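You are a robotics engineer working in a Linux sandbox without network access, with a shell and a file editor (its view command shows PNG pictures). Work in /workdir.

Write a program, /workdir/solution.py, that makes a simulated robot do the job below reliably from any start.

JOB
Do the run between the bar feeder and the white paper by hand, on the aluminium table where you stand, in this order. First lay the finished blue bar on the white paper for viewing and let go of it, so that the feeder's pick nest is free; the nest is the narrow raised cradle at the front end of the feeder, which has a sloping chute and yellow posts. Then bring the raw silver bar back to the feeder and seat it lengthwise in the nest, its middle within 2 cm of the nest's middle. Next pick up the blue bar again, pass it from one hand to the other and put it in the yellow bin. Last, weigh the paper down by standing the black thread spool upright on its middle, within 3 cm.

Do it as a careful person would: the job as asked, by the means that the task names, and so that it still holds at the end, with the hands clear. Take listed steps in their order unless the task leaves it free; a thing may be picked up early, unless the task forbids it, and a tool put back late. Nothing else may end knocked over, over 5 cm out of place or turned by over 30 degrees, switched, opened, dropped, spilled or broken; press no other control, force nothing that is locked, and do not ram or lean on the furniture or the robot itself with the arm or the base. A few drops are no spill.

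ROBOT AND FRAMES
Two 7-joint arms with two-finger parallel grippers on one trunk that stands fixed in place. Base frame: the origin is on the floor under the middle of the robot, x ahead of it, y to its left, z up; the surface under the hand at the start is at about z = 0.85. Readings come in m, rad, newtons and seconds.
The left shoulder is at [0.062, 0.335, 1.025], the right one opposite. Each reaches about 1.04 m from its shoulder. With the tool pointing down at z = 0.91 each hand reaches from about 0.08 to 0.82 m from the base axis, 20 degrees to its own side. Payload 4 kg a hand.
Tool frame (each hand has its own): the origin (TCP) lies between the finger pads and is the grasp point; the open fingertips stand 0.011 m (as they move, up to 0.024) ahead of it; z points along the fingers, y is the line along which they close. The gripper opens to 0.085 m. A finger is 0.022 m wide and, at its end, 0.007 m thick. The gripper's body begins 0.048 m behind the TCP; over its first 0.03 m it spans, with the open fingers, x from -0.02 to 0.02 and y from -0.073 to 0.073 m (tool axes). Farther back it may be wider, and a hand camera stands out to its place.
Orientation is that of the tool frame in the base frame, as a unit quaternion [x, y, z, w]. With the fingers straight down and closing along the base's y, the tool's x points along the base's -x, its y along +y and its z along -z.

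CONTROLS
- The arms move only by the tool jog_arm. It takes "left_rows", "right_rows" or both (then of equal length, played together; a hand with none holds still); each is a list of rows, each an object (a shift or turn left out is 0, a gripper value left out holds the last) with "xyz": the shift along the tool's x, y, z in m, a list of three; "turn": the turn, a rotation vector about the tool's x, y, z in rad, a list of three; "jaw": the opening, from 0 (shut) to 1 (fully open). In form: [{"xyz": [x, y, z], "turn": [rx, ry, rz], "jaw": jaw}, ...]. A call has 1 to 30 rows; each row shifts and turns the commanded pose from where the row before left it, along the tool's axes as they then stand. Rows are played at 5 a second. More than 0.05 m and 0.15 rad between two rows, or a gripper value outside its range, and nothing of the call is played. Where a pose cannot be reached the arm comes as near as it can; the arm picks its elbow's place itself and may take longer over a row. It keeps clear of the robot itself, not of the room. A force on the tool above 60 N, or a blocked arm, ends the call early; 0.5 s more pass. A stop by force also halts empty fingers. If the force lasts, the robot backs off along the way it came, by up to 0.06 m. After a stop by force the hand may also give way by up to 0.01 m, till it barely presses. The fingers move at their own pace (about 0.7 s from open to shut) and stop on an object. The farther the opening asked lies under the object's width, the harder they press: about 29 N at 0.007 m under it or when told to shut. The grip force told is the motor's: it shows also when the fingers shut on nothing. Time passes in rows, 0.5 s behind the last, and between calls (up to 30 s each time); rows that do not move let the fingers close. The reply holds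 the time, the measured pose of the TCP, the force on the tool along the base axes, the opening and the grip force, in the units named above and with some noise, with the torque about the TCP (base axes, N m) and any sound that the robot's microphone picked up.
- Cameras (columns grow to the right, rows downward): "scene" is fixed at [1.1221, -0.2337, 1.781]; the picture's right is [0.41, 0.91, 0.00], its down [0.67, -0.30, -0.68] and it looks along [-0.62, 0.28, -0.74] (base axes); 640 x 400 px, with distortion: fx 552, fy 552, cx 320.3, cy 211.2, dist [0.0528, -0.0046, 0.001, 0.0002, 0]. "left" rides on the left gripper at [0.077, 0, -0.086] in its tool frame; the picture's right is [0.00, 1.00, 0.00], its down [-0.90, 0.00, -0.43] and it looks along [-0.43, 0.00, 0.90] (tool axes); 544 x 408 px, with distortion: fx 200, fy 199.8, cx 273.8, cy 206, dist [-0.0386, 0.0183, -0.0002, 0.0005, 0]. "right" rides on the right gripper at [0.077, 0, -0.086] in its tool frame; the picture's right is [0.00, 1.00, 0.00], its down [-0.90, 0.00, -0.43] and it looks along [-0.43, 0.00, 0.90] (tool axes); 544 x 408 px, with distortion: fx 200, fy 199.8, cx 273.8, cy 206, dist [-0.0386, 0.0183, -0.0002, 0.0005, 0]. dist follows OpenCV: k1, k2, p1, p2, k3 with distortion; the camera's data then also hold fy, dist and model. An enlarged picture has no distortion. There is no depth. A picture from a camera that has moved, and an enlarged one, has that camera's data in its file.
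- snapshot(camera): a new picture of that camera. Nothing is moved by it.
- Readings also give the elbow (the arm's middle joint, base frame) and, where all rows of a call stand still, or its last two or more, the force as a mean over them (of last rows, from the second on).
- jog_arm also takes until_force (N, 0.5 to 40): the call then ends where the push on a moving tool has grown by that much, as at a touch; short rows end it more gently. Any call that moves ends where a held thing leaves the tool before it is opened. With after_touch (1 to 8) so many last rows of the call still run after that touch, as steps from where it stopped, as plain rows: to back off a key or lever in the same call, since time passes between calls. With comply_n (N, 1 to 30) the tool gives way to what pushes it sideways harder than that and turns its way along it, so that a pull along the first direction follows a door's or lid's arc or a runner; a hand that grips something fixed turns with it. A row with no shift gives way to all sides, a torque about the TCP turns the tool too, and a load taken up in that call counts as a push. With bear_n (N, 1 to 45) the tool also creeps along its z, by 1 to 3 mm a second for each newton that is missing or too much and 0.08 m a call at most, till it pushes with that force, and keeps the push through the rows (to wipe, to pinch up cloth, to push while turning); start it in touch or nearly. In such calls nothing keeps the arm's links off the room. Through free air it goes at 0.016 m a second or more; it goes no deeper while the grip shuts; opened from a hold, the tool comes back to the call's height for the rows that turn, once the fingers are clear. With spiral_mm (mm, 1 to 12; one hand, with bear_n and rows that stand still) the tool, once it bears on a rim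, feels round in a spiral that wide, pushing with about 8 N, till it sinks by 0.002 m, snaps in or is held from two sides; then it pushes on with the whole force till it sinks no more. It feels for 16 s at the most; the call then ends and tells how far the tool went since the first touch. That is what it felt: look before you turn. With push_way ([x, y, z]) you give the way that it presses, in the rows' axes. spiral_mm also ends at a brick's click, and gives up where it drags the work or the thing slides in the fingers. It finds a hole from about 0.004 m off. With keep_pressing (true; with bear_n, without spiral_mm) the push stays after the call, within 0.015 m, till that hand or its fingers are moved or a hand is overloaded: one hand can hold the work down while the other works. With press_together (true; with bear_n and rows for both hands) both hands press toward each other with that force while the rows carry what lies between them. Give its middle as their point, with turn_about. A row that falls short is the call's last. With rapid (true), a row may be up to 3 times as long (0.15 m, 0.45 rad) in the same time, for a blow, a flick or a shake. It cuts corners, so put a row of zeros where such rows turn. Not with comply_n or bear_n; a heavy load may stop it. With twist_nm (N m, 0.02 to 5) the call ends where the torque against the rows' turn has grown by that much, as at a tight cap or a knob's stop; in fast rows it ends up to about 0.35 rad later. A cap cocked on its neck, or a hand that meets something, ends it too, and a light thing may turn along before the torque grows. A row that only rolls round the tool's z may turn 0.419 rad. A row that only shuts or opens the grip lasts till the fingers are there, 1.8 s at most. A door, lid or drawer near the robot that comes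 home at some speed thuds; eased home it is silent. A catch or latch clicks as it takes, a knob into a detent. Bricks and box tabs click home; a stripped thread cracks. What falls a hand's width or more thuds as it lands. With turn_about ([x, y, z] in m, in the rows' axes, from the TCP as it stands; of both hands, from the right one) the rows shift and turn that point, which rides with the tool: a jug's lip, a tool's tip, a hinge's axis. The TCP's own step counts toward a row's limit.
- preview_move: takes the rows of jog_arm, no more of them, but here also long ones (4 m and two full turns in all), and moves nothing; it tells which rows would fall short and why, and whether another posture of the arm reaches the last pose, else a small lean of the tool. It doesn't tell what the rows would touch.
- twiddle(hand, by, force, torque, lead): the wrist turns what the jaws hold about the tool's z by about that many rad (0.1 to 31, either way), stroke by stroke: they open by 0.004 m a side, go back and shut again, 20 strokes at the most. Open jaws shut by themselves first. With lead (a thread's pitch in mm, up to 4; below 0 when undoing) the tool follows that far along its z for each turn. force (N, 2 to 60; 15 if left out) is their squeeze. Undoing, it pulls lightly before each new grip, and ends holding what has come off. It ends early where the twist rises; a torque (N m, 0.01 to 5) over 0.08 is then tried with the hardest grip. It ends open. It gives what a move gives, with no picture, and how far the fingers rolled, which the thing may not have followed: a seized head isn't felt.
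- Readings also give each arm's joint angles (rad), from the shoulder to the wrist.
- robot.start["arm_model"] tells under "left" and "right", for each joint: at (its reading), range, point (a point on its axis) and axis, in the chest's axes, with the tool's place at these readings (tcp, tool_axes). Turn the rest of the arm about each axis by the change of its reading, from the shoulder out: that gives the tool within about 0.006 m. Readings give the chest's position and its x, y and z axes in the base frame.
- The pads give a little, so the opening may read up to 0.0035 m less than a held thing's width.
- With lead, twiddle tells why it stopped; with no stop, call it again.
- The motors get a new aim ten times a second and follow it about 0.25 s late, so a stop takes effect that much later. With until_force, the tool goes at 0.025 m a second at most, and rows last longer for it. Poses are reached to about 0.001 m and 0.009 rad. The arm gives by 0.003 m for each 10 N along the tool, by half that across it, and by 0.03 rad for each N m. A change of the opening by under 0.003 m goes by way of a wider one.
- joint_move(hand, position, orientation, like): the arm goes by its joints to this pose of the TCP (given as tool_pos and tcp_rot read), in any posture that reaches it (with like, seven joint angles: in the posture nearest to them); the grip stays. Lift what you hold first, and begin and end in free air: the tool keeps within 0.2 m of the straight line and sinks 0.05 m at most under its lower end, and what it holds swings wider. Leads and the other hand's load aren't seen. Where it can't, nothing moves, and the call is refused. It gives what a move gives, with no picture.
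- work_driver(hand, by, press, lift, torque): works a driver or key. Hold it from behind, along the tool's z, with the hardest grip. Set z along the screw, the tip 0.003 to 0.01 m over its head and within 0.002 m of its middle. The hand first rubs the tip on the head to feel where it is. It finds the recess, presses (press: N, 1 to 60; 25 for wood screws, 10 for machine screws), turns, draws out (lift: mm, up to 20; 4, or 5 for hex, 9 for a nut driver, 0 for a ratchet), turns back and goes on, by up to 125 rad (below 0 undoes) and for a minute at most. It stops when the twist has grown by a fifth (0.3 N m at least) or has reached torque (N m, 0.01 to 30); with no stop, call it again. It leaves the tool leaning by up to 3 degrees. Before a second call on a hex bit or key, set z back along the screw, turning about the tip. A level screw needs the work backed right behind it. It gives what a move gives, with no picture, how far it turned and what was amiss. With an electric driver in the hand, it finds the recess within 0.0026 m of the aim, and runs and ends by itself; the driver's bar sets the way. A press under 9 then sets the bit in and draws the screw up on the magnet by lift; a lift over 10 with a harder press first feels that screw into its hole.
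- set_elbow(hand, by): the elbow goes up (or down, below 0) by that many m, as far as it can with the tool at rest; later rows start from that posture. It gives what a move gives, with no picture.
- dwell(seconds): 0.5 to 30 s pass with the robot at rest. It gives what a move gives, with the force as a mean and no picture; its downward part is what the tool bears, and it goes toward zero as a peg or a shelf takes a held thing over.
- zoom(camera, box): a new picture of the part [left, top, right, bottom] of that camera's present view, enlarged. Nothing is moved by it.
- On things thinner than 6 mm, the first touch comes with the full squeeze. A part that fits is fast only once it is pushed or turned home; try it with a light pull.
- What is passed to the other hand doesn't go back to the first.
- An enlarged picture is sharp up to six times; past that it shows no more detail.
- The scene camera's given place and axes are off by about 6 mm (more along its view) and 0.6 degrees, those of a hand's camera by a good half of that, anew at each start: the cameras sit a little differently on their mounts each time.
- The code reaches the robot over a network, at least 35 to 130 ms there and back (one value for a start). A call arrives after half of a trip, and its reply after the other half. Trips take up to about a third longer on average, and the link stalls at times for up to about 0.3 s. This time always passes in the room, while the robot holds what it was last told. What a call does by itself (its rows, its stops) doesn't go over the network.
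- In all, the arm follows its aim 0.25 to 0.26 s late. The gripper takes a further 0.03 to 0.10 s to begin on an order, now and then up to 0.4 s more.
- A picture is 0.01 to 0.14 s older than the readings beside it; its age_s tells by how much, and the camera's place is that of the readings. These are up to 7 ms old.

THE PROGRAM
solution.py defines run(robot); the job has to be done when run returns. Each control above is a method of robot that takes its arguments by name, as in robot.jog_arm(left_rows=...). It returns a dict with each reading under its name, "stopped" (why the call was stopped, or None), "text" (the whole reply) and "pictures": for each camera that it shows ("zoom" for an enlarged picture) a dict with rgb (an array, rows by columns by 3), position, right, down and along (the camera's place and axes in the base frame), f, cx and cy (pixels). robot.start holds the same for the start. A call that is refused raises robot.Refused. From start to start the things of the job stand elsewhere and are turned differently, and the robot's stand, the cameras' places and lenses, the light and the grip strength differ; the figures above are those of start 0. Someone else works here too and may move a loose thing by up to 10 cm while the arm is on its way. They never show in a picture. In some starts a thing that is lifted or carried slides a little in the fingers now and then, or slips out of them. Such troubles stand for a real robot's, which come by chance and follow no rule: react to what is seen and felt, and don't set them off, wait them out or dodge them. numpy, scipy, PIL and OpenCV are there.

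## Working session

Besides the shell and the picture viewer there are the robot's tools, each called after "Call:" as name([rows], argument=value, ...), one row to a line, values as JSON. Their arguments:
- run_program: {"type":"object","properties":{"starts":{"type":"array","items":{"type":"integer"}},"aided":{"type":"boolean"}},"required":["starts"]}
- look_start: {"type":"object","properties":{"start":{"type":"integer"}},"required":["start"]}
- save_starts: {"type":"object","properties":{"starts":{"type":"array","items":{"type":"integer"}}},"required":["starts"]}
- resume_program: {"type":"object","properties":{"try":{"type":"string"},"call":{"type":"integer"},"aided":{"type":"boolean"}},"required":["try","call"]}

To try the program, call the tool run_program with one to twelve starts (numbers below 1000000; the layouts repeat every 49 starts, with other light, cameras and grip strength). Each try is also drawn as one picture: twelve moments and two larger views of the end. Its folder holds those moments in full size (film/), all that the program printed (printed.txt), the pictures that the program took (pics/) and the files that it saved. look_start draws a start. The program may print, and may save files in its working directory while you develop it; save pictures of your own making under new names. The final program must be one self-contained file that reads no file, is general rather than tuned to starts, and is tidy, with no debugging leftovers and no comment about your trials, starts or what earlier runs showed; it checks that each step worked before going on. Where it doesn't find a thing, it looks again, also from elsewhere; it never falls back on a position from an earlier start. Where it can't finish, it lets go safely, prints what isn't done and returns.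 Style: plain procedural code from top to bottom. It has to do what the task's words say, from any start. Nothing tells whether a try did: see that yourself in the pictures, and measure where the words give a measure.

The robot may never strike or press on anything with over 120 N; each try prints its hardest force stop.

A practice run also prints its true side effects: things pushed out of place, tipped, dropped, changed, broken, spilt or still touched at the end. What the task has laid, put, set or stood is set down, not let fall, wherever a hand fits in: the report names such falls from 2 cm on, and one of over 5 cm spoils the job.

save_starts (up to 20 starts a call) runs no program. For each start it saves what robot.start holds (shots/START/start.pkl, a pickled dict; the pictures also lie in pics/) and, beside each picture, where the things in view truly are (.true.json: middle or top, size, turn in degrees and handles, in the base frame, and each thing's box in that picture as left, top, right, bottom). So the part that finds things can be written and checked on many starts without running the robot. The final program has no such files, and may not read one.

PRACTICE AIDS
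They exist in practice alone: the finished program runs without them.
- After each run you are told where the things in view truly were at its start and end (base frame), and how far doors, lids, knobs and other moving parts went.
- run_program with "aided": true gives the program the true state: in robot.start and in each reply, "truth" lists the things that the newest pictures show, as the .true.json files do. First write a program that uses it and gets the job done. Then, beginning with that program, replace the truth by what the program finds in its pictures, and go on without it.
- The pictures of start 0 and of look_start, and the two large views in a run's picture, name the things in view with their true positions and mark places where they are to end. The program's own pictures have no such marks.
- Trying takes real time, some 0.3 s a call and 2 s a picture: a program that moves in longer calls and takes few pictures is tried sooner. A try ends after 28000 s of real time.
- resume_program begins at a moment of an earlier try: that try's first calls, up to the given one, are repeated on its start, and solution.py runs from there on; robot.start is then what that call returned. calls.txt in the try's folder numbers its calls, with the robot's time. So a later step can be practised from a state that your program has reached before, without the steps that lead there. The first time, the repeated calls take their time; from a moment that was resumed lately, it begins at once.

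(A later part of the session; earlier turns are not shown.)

```bash
cd /workdir && cat src/c_plan.py
```

```text
# ---------------------------------------------------------------- planning

def tightness(gap):
    """The cost of coming this near to something."""
    cost = 3 * np.maximum(1 - gap / (10 * MM), 0) ** 2 + np.maximum(3.5 - gap / MM, 0) ** 2
    return np.where(gap < 0.5 * MM, np.inf, cost)


def hand_cost(poses, opening, solids):
    """The same for the hand at these poses; its fingertips may come close to the table."""
    balls = hand_balls(opening)
    return tightness(np.minimum(clearance(poses, balls, solids), 5 * clearance(poses, balls, [TABLE_SOLID]) - 7 * MM))


def cheapest(costs, further, batch=600):
    """Yields (total, index) for the possible options, best first; the further cost is worked out only as needed."""
    order, waiting = np.argsort(costs)[:min(np.isfinite(costs).sum(), 120000)], []
    for first in range(0, len(order), batch):
        some = order[first:first + batch]
        while waiting and waiting[0][0] <= costs[some[0]]:
            yield heapq.heappop(waiting)
        for option in zip(costs[some] + further(some), some):
            if np.isfinite(option[0]):
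                heapq.heappush(waiting, option)
    yield from sorted(waiting)


def grips_of(name):
    """Ways to hold the thing from above, as tool poses in its frame, and their costs."""
    if name in SPOOL_RADIUS:
        pitch, height, back = grid(np.radians(np.arange(-75, 76, 7.5)), np.arange(0, 25, 6) * MM, [0, 5 * MM, 10 * MM])
        along, costs = 0 * pitch, (back / 0.012) ** 2 + ((height - 0.01) / 0.025) ** 2
    else:
        pitch, along, lift = grid(np.radians(np.arange(-60, 31, 7.5)), np.arange(-40, 41, 8) * MM,
                                  np.arange(0, 9, 2) * MM)
        height = lift + (10 * np.cos(pitch) + 11 * np.abs(np.sin(pitch)) - 8) * MM
        back, costs = np.full(len(pitch), PINCH[2]), (along / 0.04) ** 2 + (lift / 0.006) ** 2
    grips = make_pose(np.column_stack([along, 0 * along, height]), about("y", pitch) @ DOWN)
    return grips @ make_pose(np.outer(-back, UP)), costs + 0.5 * pitch ** 2 + np.maximum(pitch, 0)


def faces_of(name, pose, slanted=False):
    """The poses in which the thing looks the same, and their costs; or poses a little off these, for tight spots."""
    if name in SPOOL_RADIUS:
        return pose @ make_pose(rotation=about("z", np.radians(np.arange(0, 360, 15)))), np.zeros(24)
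    rolls = [side * roll for side in (-1, 1) for roll in (6, 11, 15, 18, 21)] if slanted else [0]
    quarter, roll, aside, flip = grid(range(4), np.radians(rolls), (0, 4, 8, 11) if slanted else [0], (0, np.pi))
    off = make_pose(np.outer(-np.sign(roll) * aside * MM, [0, 1, 0]), about("x", roll) @ about("z", flip))
    return pose @ make_pose(rotation=about("x", quarter * np.pi / 2)) @ off, 4 * np.abs(roll) + aside / 30


def clear_spots(world, hand, name):
    """Poses on the bare table from which the thing can be taken again with any grip, and their costs."""
    picker, solids = "right" if name == "blue bar" and world["passed"] else "left", obstacles(world, name)
    points = np.column_stack(grid(np.arange(0.35, 0.85, 0.04), np.arange(-0.26, 0.3, 0.04), resting_height(name)))
    points += TABLE * UP
    room = np.min([distance_to(solid, points) for solid in solids + [(world["things"]["paper"], PAPER, 0.0)]], 0)
    costs = 3 * np.linalg.norm(points - tool_pose(world, hand)[:3, 3], axis=1) + 20 * np.maximum(0.14 - room, 0)
    costs += sum(3.0 * (np.linalg.norm(points - used, axis=1) < 0.08) for used in world["spots"])
    bearings = bearing_of(picker, make_pose(points))
    for lean in np.radians([25, 45]):
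        poses = leaning_pose(points + 0.02 * UP, lean, bearings)
        gaps = clearance(poses, hand_balls(FULL_OPENING), solids)
        costs += np.minimum(strain(picker, poses) + tightness(gaps / 3), 5)
    usable = (room > 0.07) & over_table(world, points, 0.08)
    drop, yaw = grid((0, 5 * MM, 12 * MM), np.radians(np.arange(0, 360, 30)))
    goals = make_pose(points, about("z", bearings))[usable, None] @ flat_pose(0.0, 0.0, drop, yaw)
    return goals.reshape(-1, 4, 4), np.ravel(costs[usable, None] + 600 * drop + 2 * np.abs(np.sin(yaw)))


def goals_for(world, hand, name, place):
    """Poses in which the thing may be left at this place, and their costs; in the bin also with one end first."""
    things, solids = world["things"], obstacles(world, name)
    height, tilts = resting_height(name), (0, -0.1, 0.1, -0.2, 0.2) if place == "bin" and hand in world["held"] else [0]
    if place == "nest":
        along, flip = grid(np.array([3, 7, 11]) * MM, (0, np.pi))
        return seat_of(things["feeder"]) @ flat_pose(along, 1.6 * MM, 0.0, flip), (along / 0.012) ** 2
    if place == "clear spot":
        return clear_spots(world, hand, name)
    if place == "bin":
        spread, height = (np.arange(-60, 61, 15) * MM, np.arange(-36, 37, 6) * MM), height + BIN_FLOOR
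    else:
        spread = ([0], [0]) if name in SPOOL_RADIUS else ([-0.03, 0, 0.03], [-0.05, 0, 0.05])
    x, y, yaw, tilt = grid(*spread, np.radians(np.arange(0, 360, 10)), tilts)
    goals = things[place] @ flat_pose(x, y, height + BAR[0] * np.abs(tilt), yaw) @ make_pose(rotation=about("y", tilt))
    costs = (x ** 2 + y ** 2) / 0.01 + 15 * np.abs(tilt)
    costs += tightness(clearance(goals, body_balls(name), solids) - 2 * MM)
    return goals[np.isfinite(costs)], costs[np.isfinite(costs)]


def placings(world, hand, name, place, grips, grip_costs):
    """Yields (cost, the grip's index, goal) wherever the hand can let go with one of these grips, best first."""
    goals, goal_costs = goals_for(world, hand, name, place)
    usable, solids = np.flatnonzero(np.isfinite(grip_costs)), obstacles(world, name)

    def further(some):
        poses = goals[some % len(goals)] @ grips[usable[some // len(goals)]]
        raised = shifted(poses, (OVER_BIN if place == "bin" else LIFT[name]) * UP)
        return hand_cost(poses, RELEASE[name], solids) + np.minimum(strain(hand, raised), 2)

    if len(usable) and len(goals):
        costs = np.ravel([grip_costs[index] + goal_costs + strain(hand, goals @ grips[index]) for index in usable])
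        for cost, index in cheapest(costs, further):
            yield cost, usable[index // len(goals)], goals[index % len(goals)]


def ways_out(world, hand, name, thing, grip, opening, place=None):
    """The best straight shifts from this grip into the open, for the empty hand and with the load; or None.

    A load comes square onto the place where it is set down; only into the bin it may come aslant.
    """
    solids, pose, shifts = obstacles(world, name), thing @ grip, []
    depth = OVER_BIN if place == "bin" else 0.0
    ways = unit(np.vstack([thing[:3, 2], UP, -pose[:3, 2], ring(1.0, 2.5, 8), ring(1.0, 1.0, 12), ring(1.0, 0.4, 12)]))
    for loaded, length in ((False, max(HOVER[name], depth)), (True, max(LIFT[name], depth))):
        steps = make_pose(ways[:, None] * np.linspace(0, length, 14)[:, None]).reshape(-1, 4, 4)
        if loaded:
            body = clearance(steps @ thing, body_balls(name), solids + [TABLE_SOLID])
            body += -2 * MM if place == "bin" else 3 * MM - min(body[0], 0)
            cost = hand_cost(steps @ pose, WIDTH[name], solids) + tightness(body)
        else:
            cost = hand_cost(steps @ pose, opening, solids + solids_of(name, thing))
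        cost = (cost + strain(hand, steps @ pose) / 4).reshape(len(ways), -1).mean(1)
        cost += 0.5 * (1 - ways[:, 2])
        cost[1:] += np.inf if loaded and place not in (None, "bin") else 0.3
        if not np.isfinite(cost.min()):
            return None
        shifts.append(length * ways[np.argmin(cost)])
    return shifts


def workable_placing(world, hand, name, place, grips, grip_costs, accept=lambda index: True):
    """The best placing whose grip is accepted and that has ways in and out, as (cost, index, goal, shifts); or None."""
    chances = {}
    for cost, index, goal in placings(world, hand, name, place, grips, grip_costs):
        if index not in chances:
            chances[index] = max(12, 80 // len(grips)) if accept(index) else 0
        if chances[index]:
            chances[index] -= 1
            shifts = ways_out(world, hand, name, goal, grips[index], RELEASE[name], place)
            if shifts:
                return cost, index, goal, shifts
        if len(chances) > 60:
            break
    return None


def plan_pick(world, hand, name, place, slanted=False):
    """A pick from which the place can be reached, as (cost, tool pose, grip, opening, ways out); or None."""
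    grips, grip_costs = grips_of(name)
    if place == "other hand":
        grip_costs = grip_costs + ((apply(grips, PINCH[None])[:, 0, 0] + 0.036) / 0.008) ** 2
    faces, face_costs = faces_of(name, world["things"][name], slanted)
    poses = faces[:, None] @ grips
    reach = face_costs[:, None] + grip_costs + strain(hand, poses)
    reach[np.isfinite(reach)] += hand_cost(poses[np.isfinite(reach)], WIDTH[name], obstacles(world, name)) / 2
    costs, usable = np.full((len(OPENINGS[name]),) + reach.shape, np.inf), np.isfinite(reach)
    for index, opening in enumerate(OPENINGS[name]):
        costs[index][usable] = reach[usable] + hand_cost(poses[usable], opening, obstacles(world))
    picks = {}

    def accept(index):
        opening, face = np.unravel_index(np.argmin(costs[..., index]), costs.shape[:2])
        opening, thing = OPENINGS[name][opening], world["things"][name]
        shifts = ways_out(world, hand, name, thing, np.linalg.inv(thing) @ poses[face, index], opening)
        picks[index] = poses[face, index], grips[index], opening, shifts
        return shifts is not None

    place = "paper" if place == "other hand" else place
    placing = workable_placing(world, hand, name, place, grips, costs.min((0, 1)), accept)
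    return placing and (placing[0], *picks[placing[1]])


def plan_handover(world, giver, taker, place):
    """The giver's pose and the bar's face and grip for the taker, such that the place can then be reached; or None."""
    name, held = world["held"][giver]
    grips, grip_costs = grips_of(name)
    faces, _ = faces_of(name, np.eye(4))
    takes = (np.linalg.inv(held) @ faces[:, None] @ grips).reshape(-1, 4, 4)
    solids = part_solids(np.eye(4), HAND_PARTS.values()) + solids_of(name, np.linalg.inv(held))
    balls = hand_balls(OPENINGS[name][-1])
    gaps = [clearance(takes @ make_pose(-back * UP), balls, solids) for back in (0, 0.03, 0.06)]
    costs = np.tile(grip_costs, len(faces)) + tightness(np.min(gaps, 0) - 2 * MM)

    side = np.sign(SHOULDER[giver][1])
    lean, heading, twist = np.radians(grid((15, 30, 45), (0, 30, 60, 90, 120), np.arange(-135, 136, 15)))
    stands = leaning_pose([0.55, 0.0, TABLE + 0.15], lean, -side * heading) @ make_pose(rotation=about("z", twist))
    ease, turned = strain(giver, stands) + 0.3 * lean ** 2, np.zeros(len(takes), int)
    for index in np.flatnonzero(np.isfinite(costs)):
        poses = stands @ takes[index]
        apart = side * (wrist_of(stands) - wrist_of(poses))[:, 1]
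        meeting = ease + strain(taker, poses) + 1 + poses[:, 2, 2] + (np.maximum(0.35 - apart, 0) / 0.1) ** 2
        costs[index], turned[index] = costs[index] + meeting.min(), np.argmin(meeting)
    costs = costs.reshape(len(faces), len(grips))
    placing = workable_placing(world, taker, name, place, grips, costs.min(0))
    if not placing:
        return None

    face, room = np.argmin(costs[:, placing[1]]), obstacles(world) + [TABLE_SOLID]
    index = face * len(grips) + placing[1]
    x, y, z = grid(np.arange(0.45, 0.66, 0.05), np.arange(-0.1, 0.16, 0.05), np.arange(0.09, 0.25, 0.03))
    poses = make_pose(np.column_stack([x, side * y, TABLE + z]), stands[turned[index], :3, :3])
    totals = 4 * z + np.hypot(x - 0.55, y) + tightness(clearance(poses, load_balls(world, giver), room) / 4)
    for back in (0, 0.07):
        meets = poses @ takes[index] @ make_pose(-back * UP)
        totals += strain(taker, meets) + strain(giver, poses @ make_pose(-back * UP))
        totals += tightness(clearance(meets, hand_balls(FULL_OPENING), room) / 4)
    return (poses[np.argmin(totals)], faces[face], grips[placing[1]]) if np.isfinite(totals.min()) else None


def surroundings(world, hand):
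    """All that this hand must keep clear of: the table, what stands on it, the other hand and its load."""
    other = OTHER[hand]
    solids = [TABLE_SOLID] + obstacles(world) + part_solids(tool_pose(world, other), HAND_PARTS.values())
    if other in world["held"]:
        solids += solids_of(world["held"][other][0], held_pose(world, other))
    return solids


def arm_cost(world, hand, path):
    """The cost of the arm's links coming near the room, its joints near their ends, and its upper arm twisting."""
    angles, gaps = arm_along(world, hand, path)
    low, high = np.transpose(world["robot"].start["arm_model"][hand]["range"])
    cramp = np.clip(1 - np.minimum(angles - low, high - angles) / 0.1, 0, 3)
    return 0.1 * np.sum(np.minimum(1 - gaps / 0.04, 1) ** 2) + 0.03 * np.sum(cramp ** 2) + angles[-1, 2] ** 4


def routes_between(hand, start, goal):
    """Yields lists of routes to try: first straight or over a height, then with ends that lead off sideways."""
    routes = [[goal]]
    for level, back in itertools.product(TABLE + np.array([0.08, 0.12, 0.17, 0.23, 0.3]), (0.0, 0.8)):
        first, last = (shifted(pose, max(level - pose[2, 3], 0) * (UP - back * pose[:3, 2] * [1, 1, 0]))
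                       for pose in (start, goal))
        middle = leaning_pose([0.58, 0.6 * SHOULDER[hand][1], level], 0.3)
        routes += [[first, goal], [last, goal], [first, last, goal], [first, middle, last, goal]]
        routes += [[first, goal @ make_pose(-0.08 * UP), goal], [start @ make_pose(-0.08 * UP), last, goal]]
    yield routes
    ways = np.vstack([0.15 * UP, ring(0.1, 0.06, 8)])
    for between in ([], [middle]):
        yield [[shifted(start, away), *between, shifted(goal, toward), goal] for away in ways for toward in ways]


def plan_route(world, hand, goal):
    """The corners of a short way to the pose that keeps clear of the surroundings."""
    start, balls, solids = tool_pose(world, hand), load_balls(world, hand), surroundings(world, hand)
    at_start, at_goal = clearance(np.array([start, goal]), balls, solids)
    least = min(3 * MM, at_start - MM, max(at_goal - MM, 0))

    def effort(path):
        cost = 0.01 * len(path) + 0.03 * np.minimum(strain(hand, path), 10).sum()
        if hand in world["held"]:
            cost += 4 * path[:, 2, 3].max() + 0.1 * np.sum(~over_table(world, path[:, :3, 3], 0.06))
        return cost

    def hazard(path):
        gap = clearance(path, balls, solids)
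        if gap.min() < least:
            return np.inf
        return 0.1 * np.sum(np.maximum(1 - gap / 0.035, 0) ** 2) + arm_cost(world, hand, path)

    for routes in routes_between(hand, start, goal):
        paths = [path_through(hand, [start] + route, 0.015, 0.06) for route in routes]
        for _, best in cheapest(np.array([effort(path) for path in paths]), lambda some: hazard(paths[some[0]]), 1):
            return routes[best]
    raise Trouble(f"there is no clear way for the {hand} hand")


def plan_look(world, hand, point, way, distance):
    """A safe pose from which the hand's camera sees the point clear of the fingers, about along this way; or None."""
    sights = unit(unit(np.array(way, float)) + np.vstack([np.zeros(3), *(ring(r, 0.0, 6) for r in (0.22, 0.45, 0.8))]))
    solids = surroundings(world, hand)
    blocked = np.array([hidden(point - distance * sight, point[None], solids, slack=0.04)[0] for sight in sights])
    angles = np.radians(np.arange(0, 61, 10)), np.radians(np.arange(-90, 91, 30)), np.radians([-50, -25, 0, 25, 50])
    sight, farther, lean, heading, twist = grid(range(len(sights)), (1.0, 1.2, 1.45, 1.8), *angles)
    sight = sight.astype(int)
    poses = leaning_pose(np.zeros(3), lean, bearing_of(hand, make_pose(point)) + heading)
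    poses = poses @ make_pose(rotation=about("z", twist))
    cameras = poses @ world["mount"][hand]
    poses[:, :3, 3] = point - (distance * farther)[:, None] * sights[sight] - cameras[:, :3, 3]
    aim = cameras[:, :3, :3] @ unit(np.array([0, -0.5 if hand in world["held"] else -0.38, 1]))
    off_aim = np.linalg.norm(aim - sights[sight], axis=1)
    costs = np.where(off_aim < 0.35, 8 * off_aim ** 2, np.inf) + strain(hand, poses) + 2 * (farther - 1)
    costs += 12 * np.sum((sights[sight] - sights[0]) ** 2, 1) + 5 * blocked[sight]
    costs += 0.15 * np.linalg.norm(poses[:, :3, :3] - tool_pose(world, hand)[:3, :3], axis=(1, 2))
    balls = load_balls(world, hand)
    for _, best in cheapest(costs, lambda some: tightness(clearance(poses[some], balls, solids) / 2 - 10 * MM)):
        return poses[best]
    return None
```

```bash
cd /workdir && cat src/d_act.py
```

```text
# ---------------------------------------------------------------- moving

def jog(world, hand, rows, **options):
    """Play the rows and check that nothing held has been lost. Returns whether the arm was stopped early."""
    world["reply"] = world["robot"].jog_arm(**{hand + "_rows": rows + [{"xyz": [0, 0, 0]}]}, **options)
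    for holder, (name, _) in list(world["held"].items()):
        if opening_of(world, holder) < WIDTH[name] - 8 * MM:
            x, y = held_pose(world, holder)[:2, 3]
            world["things"][name] = flat_pose(x, y, TABLE + resting_height(name), yaw_of(held_pose(world, holder)))
            world["measured"].discard(name)
            del world["held"][holder]
            set_opening(world, holder, RELEASE[name])
            raise Trouble(f"the {name} slipped out of the {holder} hand")
    return bool(world["reply"]["stopped"])


def follow(world, hand, poses, **options):
    """Jog through the poses. Returns whether the arm was stopped early."""
    for first in range(0, len(poses), 29):
        chain = [tool_pose(world, hand), *poses[first:first + 29]]
        steps = [np.linalg.inv(a) @ b for a, b in zip(chain, chain[1:])]
        rows = [{"xyz": limited(step[:3, 3], 0.049), "turn": limited(turn_vector(step[:3, :3]), 0.149)}
                for step in steps]
        if jog(world, hand, rows, **options):
            return True
    return False


def limited(vector, size):
    return (unit(vector) * min(np.linalg.norm(vector), size)).tolist()


def apart(first, second):
    """How far two poses differ; ten degrees count as about a centimetre."""
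    angle = np.linalg.norm(turn_vector(first[:3, :3].T @ second[:3, :3]))
    return np.linalg.norm(first[:3, 3] - second[:3, 3]) + 0.05 * angle


def set_opening(world, hand, opening):
    jog(world, hand, [{"jaw": float(np.clip(opening / FULL_OPENING, 0, 1))}])


def squeeze(world, hand, name):
    """Grip with full force, but not so far that the fingers could catch a spool by its core if it slips."""
    set_opening(world, hand, WIDTH[name] - 0.018 if name in SPOOL_RADIUS else 0.0)


def paced_path(world, hand, route):
    """Poses along the route, so close that no joint has to hurry, which would swing the elbow out."""
    route = [tool_pose(world, hand)] + route
    angles = arm_along(world, hand, path_through(hand, route, 0.04, 0.12))[0]
    slower = np.clip(np.abs(np.diff(angles, axis=0)).max() / 0.16, 1, 3)
    return path_through(hand, route, 0.04 / slower, 0.12 / slower)


def raise_elbow(world, hand):
    world["reply"] = world["robot"].set_elbow(hand=hand, by=0.15)


def travel(world, hand, goal, tolerance=0.012):
    """Move through free air, round whatever is in the way; raise the elbow where it would swing into the room."""
    for leg in range(6):
        nearly = leg > 0 and apart(tool_pose(world, hand), goal) < 0.02
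        path = paced_path(world, hand, [goal] if nearly else plan_route(world, hand, goal))
        gaps = arm_along(world, hand, path)[1]
        cramped = np.flatnonzero(gaps[1:] < min(0.038 if leg < 2 else 0.02, gaps[0] - 2 * MM))
        if follow(world, hand, path[:cramped[0]] if len(cramped) else path):
            reason = world["reply"]["stopped"]
            jog(world, hand, [])
            raise_elbow(world, hand)
            raise Trouble(f"the {hand} arm was stopped: {reason}")
        if len(cramped):
            raise_elbow(world, hand)
        elif apart(tool_pose(world, hand), goal) < (tolerance if leg < 2 else max(tolerance, 4 * MM)):
            return
    raise Trouble(f"the {hand} arm can't get there")


def creep(world, hand, goal, step, force):
    """Move straight to the pose, but stop at a touch. Returns whether there was one."""
    path = path_between(hand, tool_pose(world, hand), goal, step, 0.03)
    return follow(world, hand, path, until_force=force)


def withdraw(world, hand, goal):
    if creep(world, hand, goal, 5 * MM, 20):
        raise Trouble(f"the {hand} hand met something on its way out")


def unwind(world, hand):
    """Roll the tool away from the end of the last joint, where poses don't tell which way round it is."""
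    angles = np.array(world["reply"][hand + "_joint angles"])
    _, axes, tool = arm_at(world, hand, angles)
    roll = float(-0.14 * np.sign(angles[-1] * axes[-1] @ tool[:3, 2]))
    jog(world, hand, [{"turn": [0, 0, roll]}] * int(max(abs(angles[-1]) - 2, 0) / 0.14))


def park(world, hand):
    y = 0.32 if hand == "left" else max(-0.45, world["things"].get("feeder", np.eye(4))[1, 3] - 0.76)
    pose = leaning_pose([0.42, y, TABLE + 0.33], np.radians(15))
    if apart(tool_pose(world, hand), pose) > 0.03:
        travel(world, hand, pose, 0.03)


# ---------------------------------------------------------------- looking

# For each thing: the ways to look at it, from how far, and how much round it to enlarge.
LOOKS = {
    "feeder": ([(0, 0, -1), (0, 0.55, -1)], 0.26, 0.12),
    "blue bar": ([(0, -0.1, -1), (0.6, 0, -1), (0, 0.5, -1)], 0.27, 0.085),
    "raw bar": ([(0, 0.4, -1), (0.3, 0, -1)], 0.24, 0.085),
    "black spool": ([(0.4, -0.25, -1), (0.1, 0.45, -1)], 0.29, 0.09),
    "paper": ([(0, 0, -1), (0.7, 0, -1)], 0.36, 0.19),
    "bin": ([(0, 0, -1)], 0.4, 0.19),
}
LOOK_AT = {"feeder": (0.04, 0.01, 0.0), "bin": (0.0, 0.0, 0.07)}
# Lookouts high over the table as (x, y, lean in degrees): two for the first look round, two more for a search.
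LOOKOUTS = {"left": [(0.48, 0.2, 25), (0.66, 0.26, 40), (0.4, 0.36, 10), (0.72, 0.02, 40)],
            "right": [(0.48, -0.3, 25), (0.68, -0.25, 35), (0.38, -0.12, 10), (0.7, -0.42, 35)]}


def go_to_lookout(world, hand, index):
    x, y, lean = LOOKOUTS[hand][index]
    travel(world, hand, leaning_pose([x, y, TABLE + 0.35], np.radians(lean)), 0.03)


def look_round(world, hand, lookouts):
    views = []
    for index in lookouts:
        go_to_lookout(world, hand, index)
        views.append(wide_view(world, hand))
    return views


def places_to_look(world, hand, name):
    """Where the thing was last, then where pictures from here and from ever more lookouts put it."""
    if name in world["things"]:
        yield world["things"][name]
    views = [wide_view(world, "scene"), wide_view(world, hand)]
    yield from guesses(world, name, views)[:2]
    for lookouts in ((0, 1), (2, 3)):
        views += look_round(world, hand, lookouts)
        yield from guesses(world, name, views)
    if name in BARS:
        yield seat_of(world["things"]["feeder"])
    if OTHER[hand] not in world["held"]:
        park(world, hand)
        views += look_round(world, OTHER[hand], range(4))
        park(world, OTHER[hand])
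        yield from guesses(world, name, views)


def look_closely(world, hand, name, guess):
    ways, distance, radius = LOOKS[name]
    point, views = apply(guess, np.array([LOOK_AT.get(name, (0.0, 0.0, 0.0))]))[0], []
    for way in ways:
        pose = plan_look(world, hand, point, way, distance)
        if pose is not None:
            travel(world, hand, pose)
            views.append(close_view(world, hand, point, radius))
    return measure(world, name, views, guess) if views else None


def locate(world, hand, name):
    """Measure the thing from close by, searching for it if it isn't where it was."""
    world["measured"].discard(name)
    for guess in places_to_look(world, hand, name):
        pose = look_closely(world, hand, name, guess)
        if pose is not None and np.linalg.norm((pose - guess)[:3, 3]) > 0.04:
            pose = look_closely(world, hand, name, pose)
        if pose is not None:
            world["things"][name] = pose
            world["measured"].add(name)
            return
    raise Trouble(f"the {name} can't be found")


def glance(world, hand, name):
    """Measure the thing again from where the hand is. Returns how far it has moved; infinity if it is gone."""
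    known = world["things"][name]
    view = wide_view(world, hand) if name == "bin" else close_view(world, hand, known[:3, 3], 0.075)
    pose = measure(world, name, [view], known)
    if pose is None:
        world["measured"].discard(name)
        return np.inf
    world["things"][name] = pose
    world["measured"].add(name)
    return apart(pose, known)


def check_grip(world, hand):
    """See how a held bar lies in the fingers now. Returns how far it has slid."""
    name, known, tool = world["held"][hand][0], held_pose(world, hand), tool_pose(world, hand)
    if name in SPOOL_RADIUS:
        return 0.0
    pose = measure_in_hand(world, hand, close_view(world, hand, (tool @ [0.035, 0, 0.015, 1])[:3], 0.07))
    world["held"][hand] = name, np.linalg.inv(pose) @ tool
    return apart(pose, known)


def survey(world):
    """Calibrate the hand cameras on the fingers and find everything that stands on the table."""
    views = [wide_view(world, "scene")]
    for hand in ("right", "left"):
        unwind(world, hand)
        set_opening(world, hand, FULL_OPENING)
        seen, pads = [], []
        for index in (0, 1):
            seen += look_round(world, hand, [index])
            pads.append(close_view(world, hand, tool_pose(world, hand)[:3, 3], 0.06))
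        fix = mount_error(pads, world["mount"][hand])
        world["mount"][hand] = world["mount"][hand] @ fix
        views += [dict(view, pose=view["pose"] @ fix) for view in seen]
    for name in ("feeder", "bin", "black spool", "white spool", "blue bar", "paper", "raw bar"):
        found = guesses(world, name, views, standing=True)
        if not found and len(views) < 7:
            views += look_round(world, "left", (2, 3))
            found = guesses(world, name, views, standing=True)
        if found:
            world["things"][name] = found[0]
        elif name == "feeder":
            raise Trouble("the feeder can't be found")
    locate(world, "right", "bin")
    park(world, "right")
    locate(world, "left", "feeder")
    locate(world, "left", "raw bar")
    if "black spool" not in world["things"]:
        locate(world, "left", "black spool")


# ---------------------------------------------------------------- picking, placing and passing

def choose_pick(world, hand, name, place):
    """A square grip if there is a good one; else a slanted one, or one for either hand to move the thing clear."""
    kinds = [(hand, place, False, 0), (hand, place, True, 0.7),
             (hand, "clear spot", False, 2), (hand, "clear spot", True, 3)]
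    if place != "bin":
        kinds += [(OTHER[hand], "clear spot", False, 3.5), (OTHER[hand], "clear spot", True, 4.5)]
    options = []
    for picker, target, slanted, extra in kinds:
        needed = not options or min(option[0] for option in options) > 1.5 * extra + 0.5
        if needed and (not slanted or (name in BARS and target in ("paper", "clear spot"))):
            plan = plan_pick(world, picker, name, target, slanted)
            if plan:
                options.append((plan[0] + extra, picker, target, plan[1:]))
    if not options:
        world["measured"].discard(name)
        raise Trouble(f"there is no safe grip on the {name}")
    return min(options, key=lambda option: option[0])[1:]


def pick(world, hand, name, place):
    """Take the thing up with a grip that suits the place. Returns where it can go with that grip."""
    if name not in world["measured"]:
        park(world, OTHER[hand])
        locate(world, hand, name)
    hand, target, (pose, grip, opening, (way_in, way_out)) = choose_pick(world, hand, name, place)
    planned = world["things"][name]
    park(world, OTHER[hand])
    set_opening(world, hand, opening)
    travel(world, hand, shifted(pose, way_in), 2 * MM)
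    if glance(world, hand, name) > 6 * MM:
        raise Trouble(f"the {name} has been moved")
    pose = world["things"][name] @ np.linalg.inv(planned) @ pose
    travel(world, hand, shifted(pose, way_in), MM)
    if creep(world, hand, pose, 4 * MM, 4) and apart(tool_pose(world, hand), pose) > 4 * MM:
        world["measured"].discard(name)
        withdraw(world, hand, shifted(pose, way_in))
        raise Trouble(f"the fingers met something on their way to the {name}")
    squeeze(world, hand, name)
    world["measured"].discard(name)
    widest = WIDTH[name] if name in SPOOL_RADIUS else 2 * np.abs(pose[:3, 1] @ planned[:3, 1:3]) @ BAR[1:]
    if WIDTH[name] - 5 * MM < opening_of(world, hand) < widest + 3 * MM:
        world["held"][hand] = name, grip
        del world["things"][name]
        if not creep(world, hand, shifted(pose, way_out), 5 * MM, 12):
            check_grip(world, hand)
            return target
        world["things"][name] = held_pose(world, hand)
        del world["held"][hand]
    set_opening(world, hand, opening)
    withdraw(world, hand, shifted(pose, way_in))
    raise Trouble(f"the fingers didn't get the {name} free")


def let_go(world, hand, way_out):
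    name = world["held"][hand][0]
    world["things"][name] = held_pose(world, hand)
    del world["held"][hand]
    set_opening(world, hand, min(FULL_OPENING, max(RELEASE[name], opening_of(world, hand) + 0.012)))
    withdraw(world, hand, shifted(tool_pose(world, hand), way_out))


def put(world, hand, place):
    """Set the held thing down by touch and let go. Returns False, still holding it, if its grip doesn't allow that."""
    name, aside = world["held"][hand][0], np.zeros(3)
    for _ in range(6):
        if place in ("paper", "bin") and place not in world["measured"]:
            locate(world, hand, place)
        placing = workable_placing(world, hand, name, place, world["held"][hand][1][None], np.zeros(1))
        if not placing:
            return False
        goal, (way_out, way_in) = placing[2:]
        travel(world, hand, shifted(goal, way_in) @ world["held"][hand][1], 2 * MM)
        if check_grip(world, hand) > 4 * MM or (place == "bin" and glance(world, hand, "bin") > 8 * MM):
            continue
        pose = shifted(goal, aside) @ world["held"][hand][1]
        travel(world, hand, shifted(pose, way_in), 0.7 * MM)
        touched = (creep(world, hand, shifted(pose, 5 * MM * unit(way_in)), 3 * MM, 3)
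                   or creep(world, hand, shifted(pose, -18 * MM * unit(way_in)), MM, 2.5))
        short = (tool_pose(world, hand) - pose)[:3, 3] @ unit(way_in)
        if touched and short < (0.007 if place == "nest" else 0.04 if name in SPOOL_RADIUS else 0.018):
            let_go(world, hand, way_out)
            world["things"][name] = goal
            world["measured"].add(name)
            world["spots"] += [goal[:3, 3]] * (place == "clear spot")
            return True
        withdraw(world, hand, shifted(pose, way_in))
        world["measured"].discard(place)
        if place == "nest":  # the chute's wall, uphill, is met sooner than the lip, downhill
            aside += seat_of(world["things"]["feeder"])[:3, 1] * (-1.5 if short > 0.019 else 1.5) * MM
    raise Trouble(f"the {name} doesn't come to rest at the {place}")


def slide_paper_back(world, hand, name):
    """A slip onto the paper may nudge it. If it is bare, the shut fingertips draw it back to where it lay."""
    paper = world["things"]["paper"]
    shift = limited(world.setdefault("paper's place", paper[:3, 3]) - paper[:3, 3], 0.04)
    if np.linalg.norm(shift) < 0.01:
        return
    locate(world, hand, name)
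    lean, heading = np.radians(grid((0, 15, 30, 45), (-40, 0, 40)))
    poses = leaning_pose(paper[:3, 3], lean, bearing_of(hand, paper) + heading) @ make_pose(-fingertip(0.0) * UP)
    costs = lean ** 2 + sum(strain(hand, ends) + tightness(clearance(ends, hand_balls(0.0), obstacles(world)) / 4)
                            for ends in (poses, shifted(poses, shift)))
    if costs.min() > 4 or distance_to((paper, PAPER, 0.0), world["things"][name][None, :3, 3])[0] < 0.06:
        return
    del world["paper's place"]
    set_opening(world, hand, 0.0)
    travel(world, hand, shifted(poses[np.argmin(costs)], 0.025 * UP), 3 * MM)
    if creep(world, hand, shifted(poses[np.argmin(costs)], -8 * MM * UP), 2 * MM, 2.5):
        pose = tool_pose(world, hand)
        path = path_between(hand, pose, shifted(pose, shift), 2 * MM, 0.03)
        follow(world, hand, path, bear_n=4, push_way=(-UP @ pose[:3, :3]).tolist())
    withdraw(world, hand, shifted(tool_pose(world, hand), 0.03 * UP))
    set_opening(world, hand, FULL_OPENING)
    locate(world, hand, "paper")


def bring(world, hand, name, place):
    """Get the thing to the place, by way of a clear spot on the table if it needs a better grip."""
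    if place == "paper" and not world["held"]:
        park(world, OTHER[hand])
        locate(world, hand, place)
        slide_paper_back(world, hand, name)
    for _ in range(3):
        target = place if world["held"] else pick(world, hand, name, place)
        holder = next(iter(world["held"]))
        if (holder, target) == (hand, place) and (place == "other hand" or put(world, hand, place)):
            return
        if not put(world, holder, "clear spot"):
            break
    raise Trouble(f"the {name} can't be brought to the {place}")


def pass_over(world, giver, taker):
    name = world["held"][giver][0]
    check_grip(world, giver)
    plan = plan_handover(world, giver, taker, "bin") or plan_handover(world, giver, taker, "clear spot")
    if not plan:
        put(world, giver, "clear spot")
        raise Trouble("this grip leaves no room for the other hand")
    (stand, face, grip), back = plan, make_pose(-0.07 * UP)
    travel(world, giver, stand @ back)
    travel(world, giver, stand)
    set_opening(world, taker, OPENINGS[name][-1])
    travel(world, taker, held_pose(world, giver) @ face @ grip @ back)
    if check_grip(world, giver) > 5 * MM:
        raise Trouble(f"the {name} has slid in the fingers")
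    pose = held_pose(world, giver) @ face @ grip
    travel(world, taker, pose @ back, MM)
    if not creep(world, taker, pose, 4 * MM, 4):
        squeeze(world, taker, name)
    if abs(opening_of(world, taker) - WIDTH[name]) > 5 * MM:
        set_opening(world, taker, OPENINGS[name][-1])
        withdraw(world, taker, pose @ back)
        raise Trouble(f"the {taker} hand didn't get hold of the {name}")
    world["held"], world["passed"] = {taker: (name, grip)}, True
    set_opening(world, giver, OPENINGS[name][-1])
    withdraw(world, giver, tool_pose(world, giver) @ back)


# ---------------------------------------------------------------- the job

def where_on(world, hand, name, place):
    """The thing's pose in the frame of the place, as it is seen now."""
    if name not in world["measured"] or glance(world, hand, name) == np.inf:
        locate(world, hand, name)
    if place == "paper":
        locate(world, hand, place)
    return np.linalg.inv(world["things"][place]) @ world["things"][name]


def in_bin(world):
    return np.all(np.abs(where_on(world, "right", "blue bar", "bin")[:3, 3]) < [0.11, 0.068, 0.08])


def lay_blue_bar_on_paper(world):
    bring(world, "left", "blue bar", "paper")
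    bar = where_on(world, "left", "blue bar", "paper")
    if np.any(np.abs(apply(bar, corners(BAR))[:, :2]) > PAPER[:2]):
        raise Trouble("the blue bar isn't wholly on the paper")


def seat_raw_bar(world):
    bring(world, "left", "raw bar", "nest")
    bar = where_on(world, "left", "raw bar", "feeder")
    if abs(bar[0, 3]) > 0.017 or np.linalg.norm(bar[1:3, 3]) > 0.005 or abs(bar[0, 0]) < 0.99:
        raise Trouble("the raw bar isn't seated")


def pass_blue_bar_to_bin(world):
    if not world["passed"]:
        bring(world, "left", "blue bar", "other hand")
        pass_over(world, "left", "right")
    park(world, "left")
    if "right" not in world["held"] and in_bin(world) and not plan_pick(world, "right", "blue bar", "bin"):
        print("The blue bar lies in the bin where the fingers can't take it again.")
    else:
        bring(world, "right", "blue bar", "bin")
        if not in_bin(world):
            raise Trouble("the blue bar isn't in the bin")
    park(world, "right")


def stand_spool_on_paper(world):
    bring(world, "left", "black spool", "paper")
    spool = where_on(world, "left", "black spool", "paper")
    if np.linalg.norm(spool[:2, 3]) > 0.017 or spool[2, 2] < 0.99:
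        raise Trouble("the spool doesn't stand on the paper's middle")


STEPS = [("find the things on the table", survey),
         ("lay the blue bar on the paper", lay_blue_bar_on_paper),
         ("seat the raw bar in the nest", seat_raw_bar),
         ("pass the blue bar to the other hand and put it in the bin", pass_blue_bar_to_bin),
         ("stand the black spool on the paper", stand_spool_on_paper)]


def attempt(world, action, tries):
    """Do the action, again after any trouble. Returns whether it worked in the end."""
    for _ in range(tries):
        try:
            action(world)
            return True
        except (Trouble, world["robot"].Refused, ArithmeticError, ValueError, cv2.error) as trouble:
            print(f"Trouble: {trouble}.")
    return False


def free_hands(world):
    for hand in list(world["held"]):
        put(world, hand, "clear spot")


def clear_hands(world):
    """Lower whatever is still held till it rests, let go, and take both hands away from the work."""
    for hand in SHOULDER:
        if hand in world["held"]:
            height = tool_pose(world, hand)[2, 3] - TABLE
            creep(world, hand, shifted(tool_pose(world, hand), -height * UP), 3 * MM, 4)
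            let_go(world, hand, 0.08 * UP)
        park(world, hand)


def run(robot):
    world = new_world(robot)
    left_to_do = list(STEPS)
    while left_to_do and attempt(world, left_to_do[0][1], 15):
        print(f"Done: {left_to_do.pop(0)[0]}.")
    attempt(world, free_hands, 2)
    attempt(world, clear_hands, 3)
    for words, _ in left_to_do:
        print(f"Not done: {words}.")
```

```bash
cd /workdir && cat dev/fake.py; cat build.sh; cat dev/logger.py; ls shots | tr '\n' ' '; ls runs/023_start44/pics | tail -20
```

```text
from data import *
import common,time,sys,pickle,traceback
from t_ik import swivel
S=module('a_base.py','b_fit.py','c_plan.py','d_act.py')
np.set_printoptions(suppress=True,linewidth=200,precision=2)
from scipy.spatial.transform import Rotation
BLUE=pickle.load(open('/workdir/dev/blue.pkl','rb'))
NAMES=('feeder','blue bar','raw bar','bin','paper','black spool','white spool')
def gtxt(g):
    p=np.degrees(np.arctan2(-g[0,2],-g[2,2]));c=g@np.array([0,0,.014,1]);return 'p%.0fa%.0f'%(p,c[0]*1e3)
class Fake:
    class Refused(Exception): pass
    def __init__(s,k):
        st,T=common.load(k);s.start=st;s.r={a:b for a,b in st.items() if a!='pictures'};s.r['stopped']=None
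        s.T={n:P for n in NAMES for P in [true_pose(S,T,n)] if P is not None}
        if k in BLUE: s.T['blue bar']=BLUE[k]
        s.w={'robot':s,'reply':s.r};s.held={};s.notes=[];s.gap={};s.maxq3=0;s.lim=0;s.calls=0;s.sw=0
        for h in('left','right'): s.set(h,np.array(s.r[h+'_joint angles']))
    def set(s,h,q):
        P,A,t=S.arm_at(s.w,h,q);s.r[h+'_joint angles']=q;s.r[h+'_tool_pos']=t[:3,3];s.r[h+'_tcp_rot']=Rotation.from_matrix(t[:3,:3]).as_quat();s.r[h+'_elbow']=P[3]
        if h in s.held: n,g=s.held[h];s.T[n]=t@np.linalg.inv(g)
    def tag(s): return '/'.join(f.name for f in traceback.extract_stack() if 'mod_cat' in f.filename and f.name not in('run','attempt','jog','follow','travel','bring'))
    def jog_arm(s,left_rows=None,right_rows=None,until_force=None,**k):
        h='left' if left_rows else 'right';rows=left_rows or right_rows;s.calls+=1;s.r['stopped']=None
        assert len(rows)<=30
        P=S.tool_pose(s.w,h);path=[];tag=s.tag()
        if 'put/creep' in tag and 'withdraw' not in tag and until_force==2.5: s.r['stopped']='force'
        for row in rows:
            if 'jaw' in row:
                op=row['jaw']*.085;s.held.pop(h,None)
                if 'squeeze' in tag:
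                    n=min([x for x in S.WIDTH if x in s.T],key=lambda n:np.linalg.norm(s.T[n][:3,3]-P[:3,3]));op=S.WIDTH[n];s.held[h]=(n,np.linalg.inv(s.T[n])@P)
                s.r[h+'_opening']=op
            for f in (.5,1): path.append(P@S.make_pose(np.array(row.get('xyz',[0,0,0.]))*f,S.turn(np.array(row.get('turn',[0,0,0.]))*f)))
            P=path[-1]
        if s.r['stopped']:
            path=[p for p in path if np.linalg.norm(p[:3,3]-P[:3,3])>.0179];path+=path[-1:]*2
        s.w['things']={};q,_=S.arm_along(s.w,h,np.array(path+path[-1:]));pl=np.array([S.arm_at(s.w,h,x)[0] for x in q]);lo,hi=np.transpose(s.start['arm_model'][h]['range'])
        g=S.clearance(S.make_pose(pl[:,3]),np.array([[0,0,0,.07]]),S.solids_of('feeder',s.T['feeder'])).min()
        if g<.02: s.notes.append('ELBOW%.0f %s'%(g*1e3,tag))
        over=np.maximum(lo-q,q-hi).max(0)
        if over.max()>0: s.notes.append('LIMIT j%d %.2f %s'%(np.argmax(over)+1,over.max(),tag))
        s.maxq3=max(s.maxq3,np.abs(q[:,2]).max());s.sw=max(s.sw,max(abs(swivel(p)) for p in pl));s.set(h,q[-1]);return dict(s.r)
    def set_elbow(s,hand,by):
        s.notes.append('set_elbow '+s.tag());q=np.array(s.r[hand+'_joint angles']);T=S.tool_pose(s.w,hand)
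        for _ in range(300):
            P,A,t=S.arm_at(s.w,hand,q);J=np.hstack([np.cross(A,t[:3,3]-P),A]).T;n=np.linalg.svd(J)[2][-1]
            d=(S.arm_at(s.w,hand,q+.01*n)[0][3,2]-P[3,2])
            q=q+np.sign(d)*.01*n+np.linalg.pinv(J)@np.r_[(T-t)[:3,3],S.turn_vector(T[:3,:3]@t[:3,:3].T)]
        s.set(hand,q);return dict(s.r)
def near(w,n,v,g):
    T=w['robot'].T.get(n);return T if T is not None and np.linalg.norm((T-g)[:2,3])<.03 else None
S.wide_view=lambda w,c:{'pose':np.eye(4),'camera':c};S.close_view=lambda *a,**k:{}
S.mount_error=lambda *a:np.eye(4);S.measure=near;S.measure_in_hand=lambda w,h,v:S.held_pose(w,h)
S.guesses=lambda w,n,v,**k:[w['robot'].T[n]] if n in w['robot'].T else []
R=[None]
def wrap(name,say):
    f=getattr(S,name)
    def g(*a,**k):
        r=f(*a,**k);R[0].notes.append(say(r,*a));return r
    setattr(S,name,g)
wrap('choose_pick',lambda r,w,h,n,p:'%s%s>%s:%s'%('' if r[0]==h else 'OTHER ',n[:4],r[1][:5],gtxt(r[2][1])))
wrap('plan_handover',lambda r,*a:'HO %s'%(r and '%s z%s'%(gtxt(r[2]),np.round(r[0][:3,2],1))))
S.print=lambda t,*a:None if t.startswith(('Done','put')) else R[0].notes.append(t.upper())
if __name__=='__main__':
  for k in eval(sys.argv[1]):
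    t=time.time();r=R[0]=Fake(k)
    if len(r.T)<7 and any(n not in r.T for n in NAMES[:6]): print(k,'missing',[n for n in NAMES if n not in r.T]);continue
    S.run(r);notes=r.notes if len(sys.argv)>2 else [n for n in r.notes if '>' not in n and n[:2]!='HO']
    print(k,'%.0fs c%d q3 %.1f sw %.0f'%(time.time()-t,r.calls,r.maxq3,r.sw),' | '.join(notes)[:600],flush=True)
#!/bin/sh
cd /workdir
cat src/a_base.py src/b_fit.py src/c_plan.py src/d_act.py > solution.py
[ "$1" = clean ] || cat dev/logger.py >> solution.py
python3 -m pyflakes solution.py 2>/dev/null; python3 -c "import ast;ast.parse(open('solution.py').read())"; wc -l solution.py


# ---- development logger
import pickle as _pickle, time as _time, copy as _copy, traceback as _tb
_real_run = run
_W = [None]; _TRUTH = {}; _EV = []; _P = [None]
_KEY = {'blue bar':'finished anodised bar','raw bar':'raw aluminium bar','black spool':'thread spool','white spool':'part-used thread spool','bin':'done bin','feeder':'bar feeder','paper':'sheet of paper'}
_new_world = new_world
def new_world(robot):
    _W[0] = _new_world(robot); return _W[0]
def _state():
    w = _W[0]
    return w and _copy.deepcopy({k: v for k, v in w.items() if k not in ('robot', 'reply')})
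class _Proxy:
    def __init__(s, robot):
        s._r = robot; s.start = robot.start; s.Refused = robot.Refused; s.log = []
        s._add('start', {}, robot.start)
    def _add(s, name, kw, rep):
        r = {k: v for k, v in rep.items() if k not in ('scene', 'left', 'right', 'zoom', 'pictures')}
        r['pictures'] = {c: dict(p, rgb=cv2.imencode('.png', p['rgb'])[1]) for c, p in rep.get('pictures', {}).items()}
        for t in rep.get('truth', []): _TRUTH[t['name']] = t
        r['state'] = _state()
        s.log.append((name, kw, r, '/'.join(f.name for f in _tb.extract_stack()[:-2] if f.name not in ('run','<module>','attempt','call','wrapped') and 'solution' in f.filename)))
    def __getattr__(s, name):
        def call(**kw):
            rep = getattr(s._r, name)(**kw)
            s._add(name, kw, rep)
            if name == 'set_elbow': _note('set_elbow ' + rep['text'][:0] + str(rep[kw['hand'] + '_elbow']))
            if rep.get('stopped'): _note('STOP ' + rep['stopped'].replace('stopped in ', '').replace(': the force on the tool changed by as much as was asked', ' touch').split(';')[0])
            return rep
        return call
def _note(text): _EV.append('%d %s' % (len(_P[0].log) - 1, text))
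def _err(name, pose):
    t = _TRUTH.get(_KEY[name])
    if pose is None: return 'None'
    if not t: return str(np.round(pose[:3, 3], 3))
    c = np.array(t.get('centre', t.get('top')), float) - {'feeder': np.array([.207, .095, .055]), 'bin': np.array([0, 0, .004])}.get(name, 0)
    return 'err ' + str(np.round((pose[:3, 3] - c) * 1000).astype(int))
def _wrap(fn, say):
    def wrapped(*a, **k):
        r = fn(*a, **k); _note(say(r, *a, **k)); return r
    return wrapped
_score = [0]
_fit_thing = fit_thing
def fit_thing(*a, **k):
    r = _fit_thing(*a, **k); _score[0] = r[1]; return r
def _g(g):
    c = g @ np.array([0, 0, .014, 1]); return 'p%.0f a%.1f h%.1f' % (np.degrees(np.arctan2(-g[0, 2], -g[2, 2])), c[0] * 1e3, c[2] * 1e3)
measure = _wrap(measure, lambda r, w, n, v, g: 'measure %s x%d %s sc %.2f' % (n, len(v), _err(n, r), _score[0]))
measure_in_hand = _wrap(measure_in_hand, lambda r, w, h, v: 'in hand %s %s sc %.2f moved %s %.0f deg' % (w['held'][h][0], _err(w['held'][h][0], r), _score[0], np.round((np.linalg.inv(held_pose(w, h)) @ r)[[0, 2], 3] * 1e3), np.degrees((np.linalg.inv(held_pose(w, h)) @ r)[0, 2])))
choose_pick = _wrap(choose_pick, lambda r, w, h, n, p: 'pick %s by %s for %s: %s op %.0f in %s out %s' % (n, r[0], r[1], _g(r[2][1]), r[2][2] * 1e3, np.round(unit(r[2][3][0]), 1), np.round(unit(r[2][3][1]), 1)))
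import sys as _sys
_creep = creep
def creep(world, hand, goal, step, force):
    r = _creep(world, hand, goal, step, force); f = _sys._getframe(1)
    if f.f_code.co_name == 'put' and (r or force == 2.5):
        v = f.f_locals
        _note('put %s %s %s %.1f %s' % (v['name'], v['place'], r, (tool_pose(world, hand) - v['pose'])[:3, 3] @ unit(v['way_in']) * 1e3, world['reply'][hand + '_force']))
    return r
plan_handover = _wrap(plan_handover, lambda r, *a: 'handover %s' % (r and _g(r[2])))
mount_error = _wrap(mount_error, lambda r, *a: 'mount %s' % np.round(r[:3, 3] * 1e3, 1))
_print = print
def print(*a):
    _note(' '.join(map(str, a)))
    if not str(a[0]).startswith(('Done', 'put')): _print(len(_P[0].log) - 1, *a)
def run(robot):
    p = _P[0] = _Proxy(robot); t = _time.time()
    try: _real_run(p)
    finally:
        _pickle.dump(p.log, open('log.pkl', 'wb')); open('events.txt', 'w').write('\n'.join(_EV) + '\n')
        _print('real %.0f s, calls %d, robot time %.0f' % (_time.time() - t, len(p.log), _W[0]['reply']['time']))
0 1 10 11 12 13 14 15 16 17 18 19 2 20 21 22 23 24 25 26 27 28 29 3 30 31 32 33 34 35 36 37 38 39 4 5 6 7 8 9 330_zoom.json
330_zoom.png
332_zoom.json
332_zoom.png
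346_zoom.json
346_zoom.png
348_zoom.json
348_zoom.png
361_zoom.json
361_zoom.png
363_zoom.json
363_zoom.png
375_zoom.json
375_zoom.png
378_zoom.json
378_zoom.png
390_zoom.json
390_zoom.png
392_zoom.json
392_zoom.png
```

Call:
save_starts(starts=[40,41,42,43,44,45,46,47,48])

```text
shots/40: start.pkl, pics/000_scene.true.json, pics/000_right.true.json, pics/000_left.true.json
shots/41: start.pkl, pics/000_scene.true.json, pics/000_right.true.json, pics/000_left.true.json
shots/42: start.pkl, pics/000_scene.true.json, pics/000_right.true.json, pics/000_left.true.json
shots/43: start.pkl, pics/000_scene.true.json, pics/000_right.true.json, pics/000_left.true.json
shots/44: start.pkl, pics/000_scene.true.json, pics/000_right.true.json, pics/000_left.true.json
shots/45: start.pkl, pics/000_scene.true.json, pics/000_right.true.json, pics/000_left.true.json
shots/46: start.pkl, pics/000_scene.true.json, pics/000_right.true.json, pics/000_left.true.json
shots/47: start.pkl, pics/000_scene.true.json, pics/000_right.true.json, pics/000_left.true.json
shots/48: start.pkl, pics/000_scene.true.json, pics/000_right.true.json, pics/000_left.true.json
```

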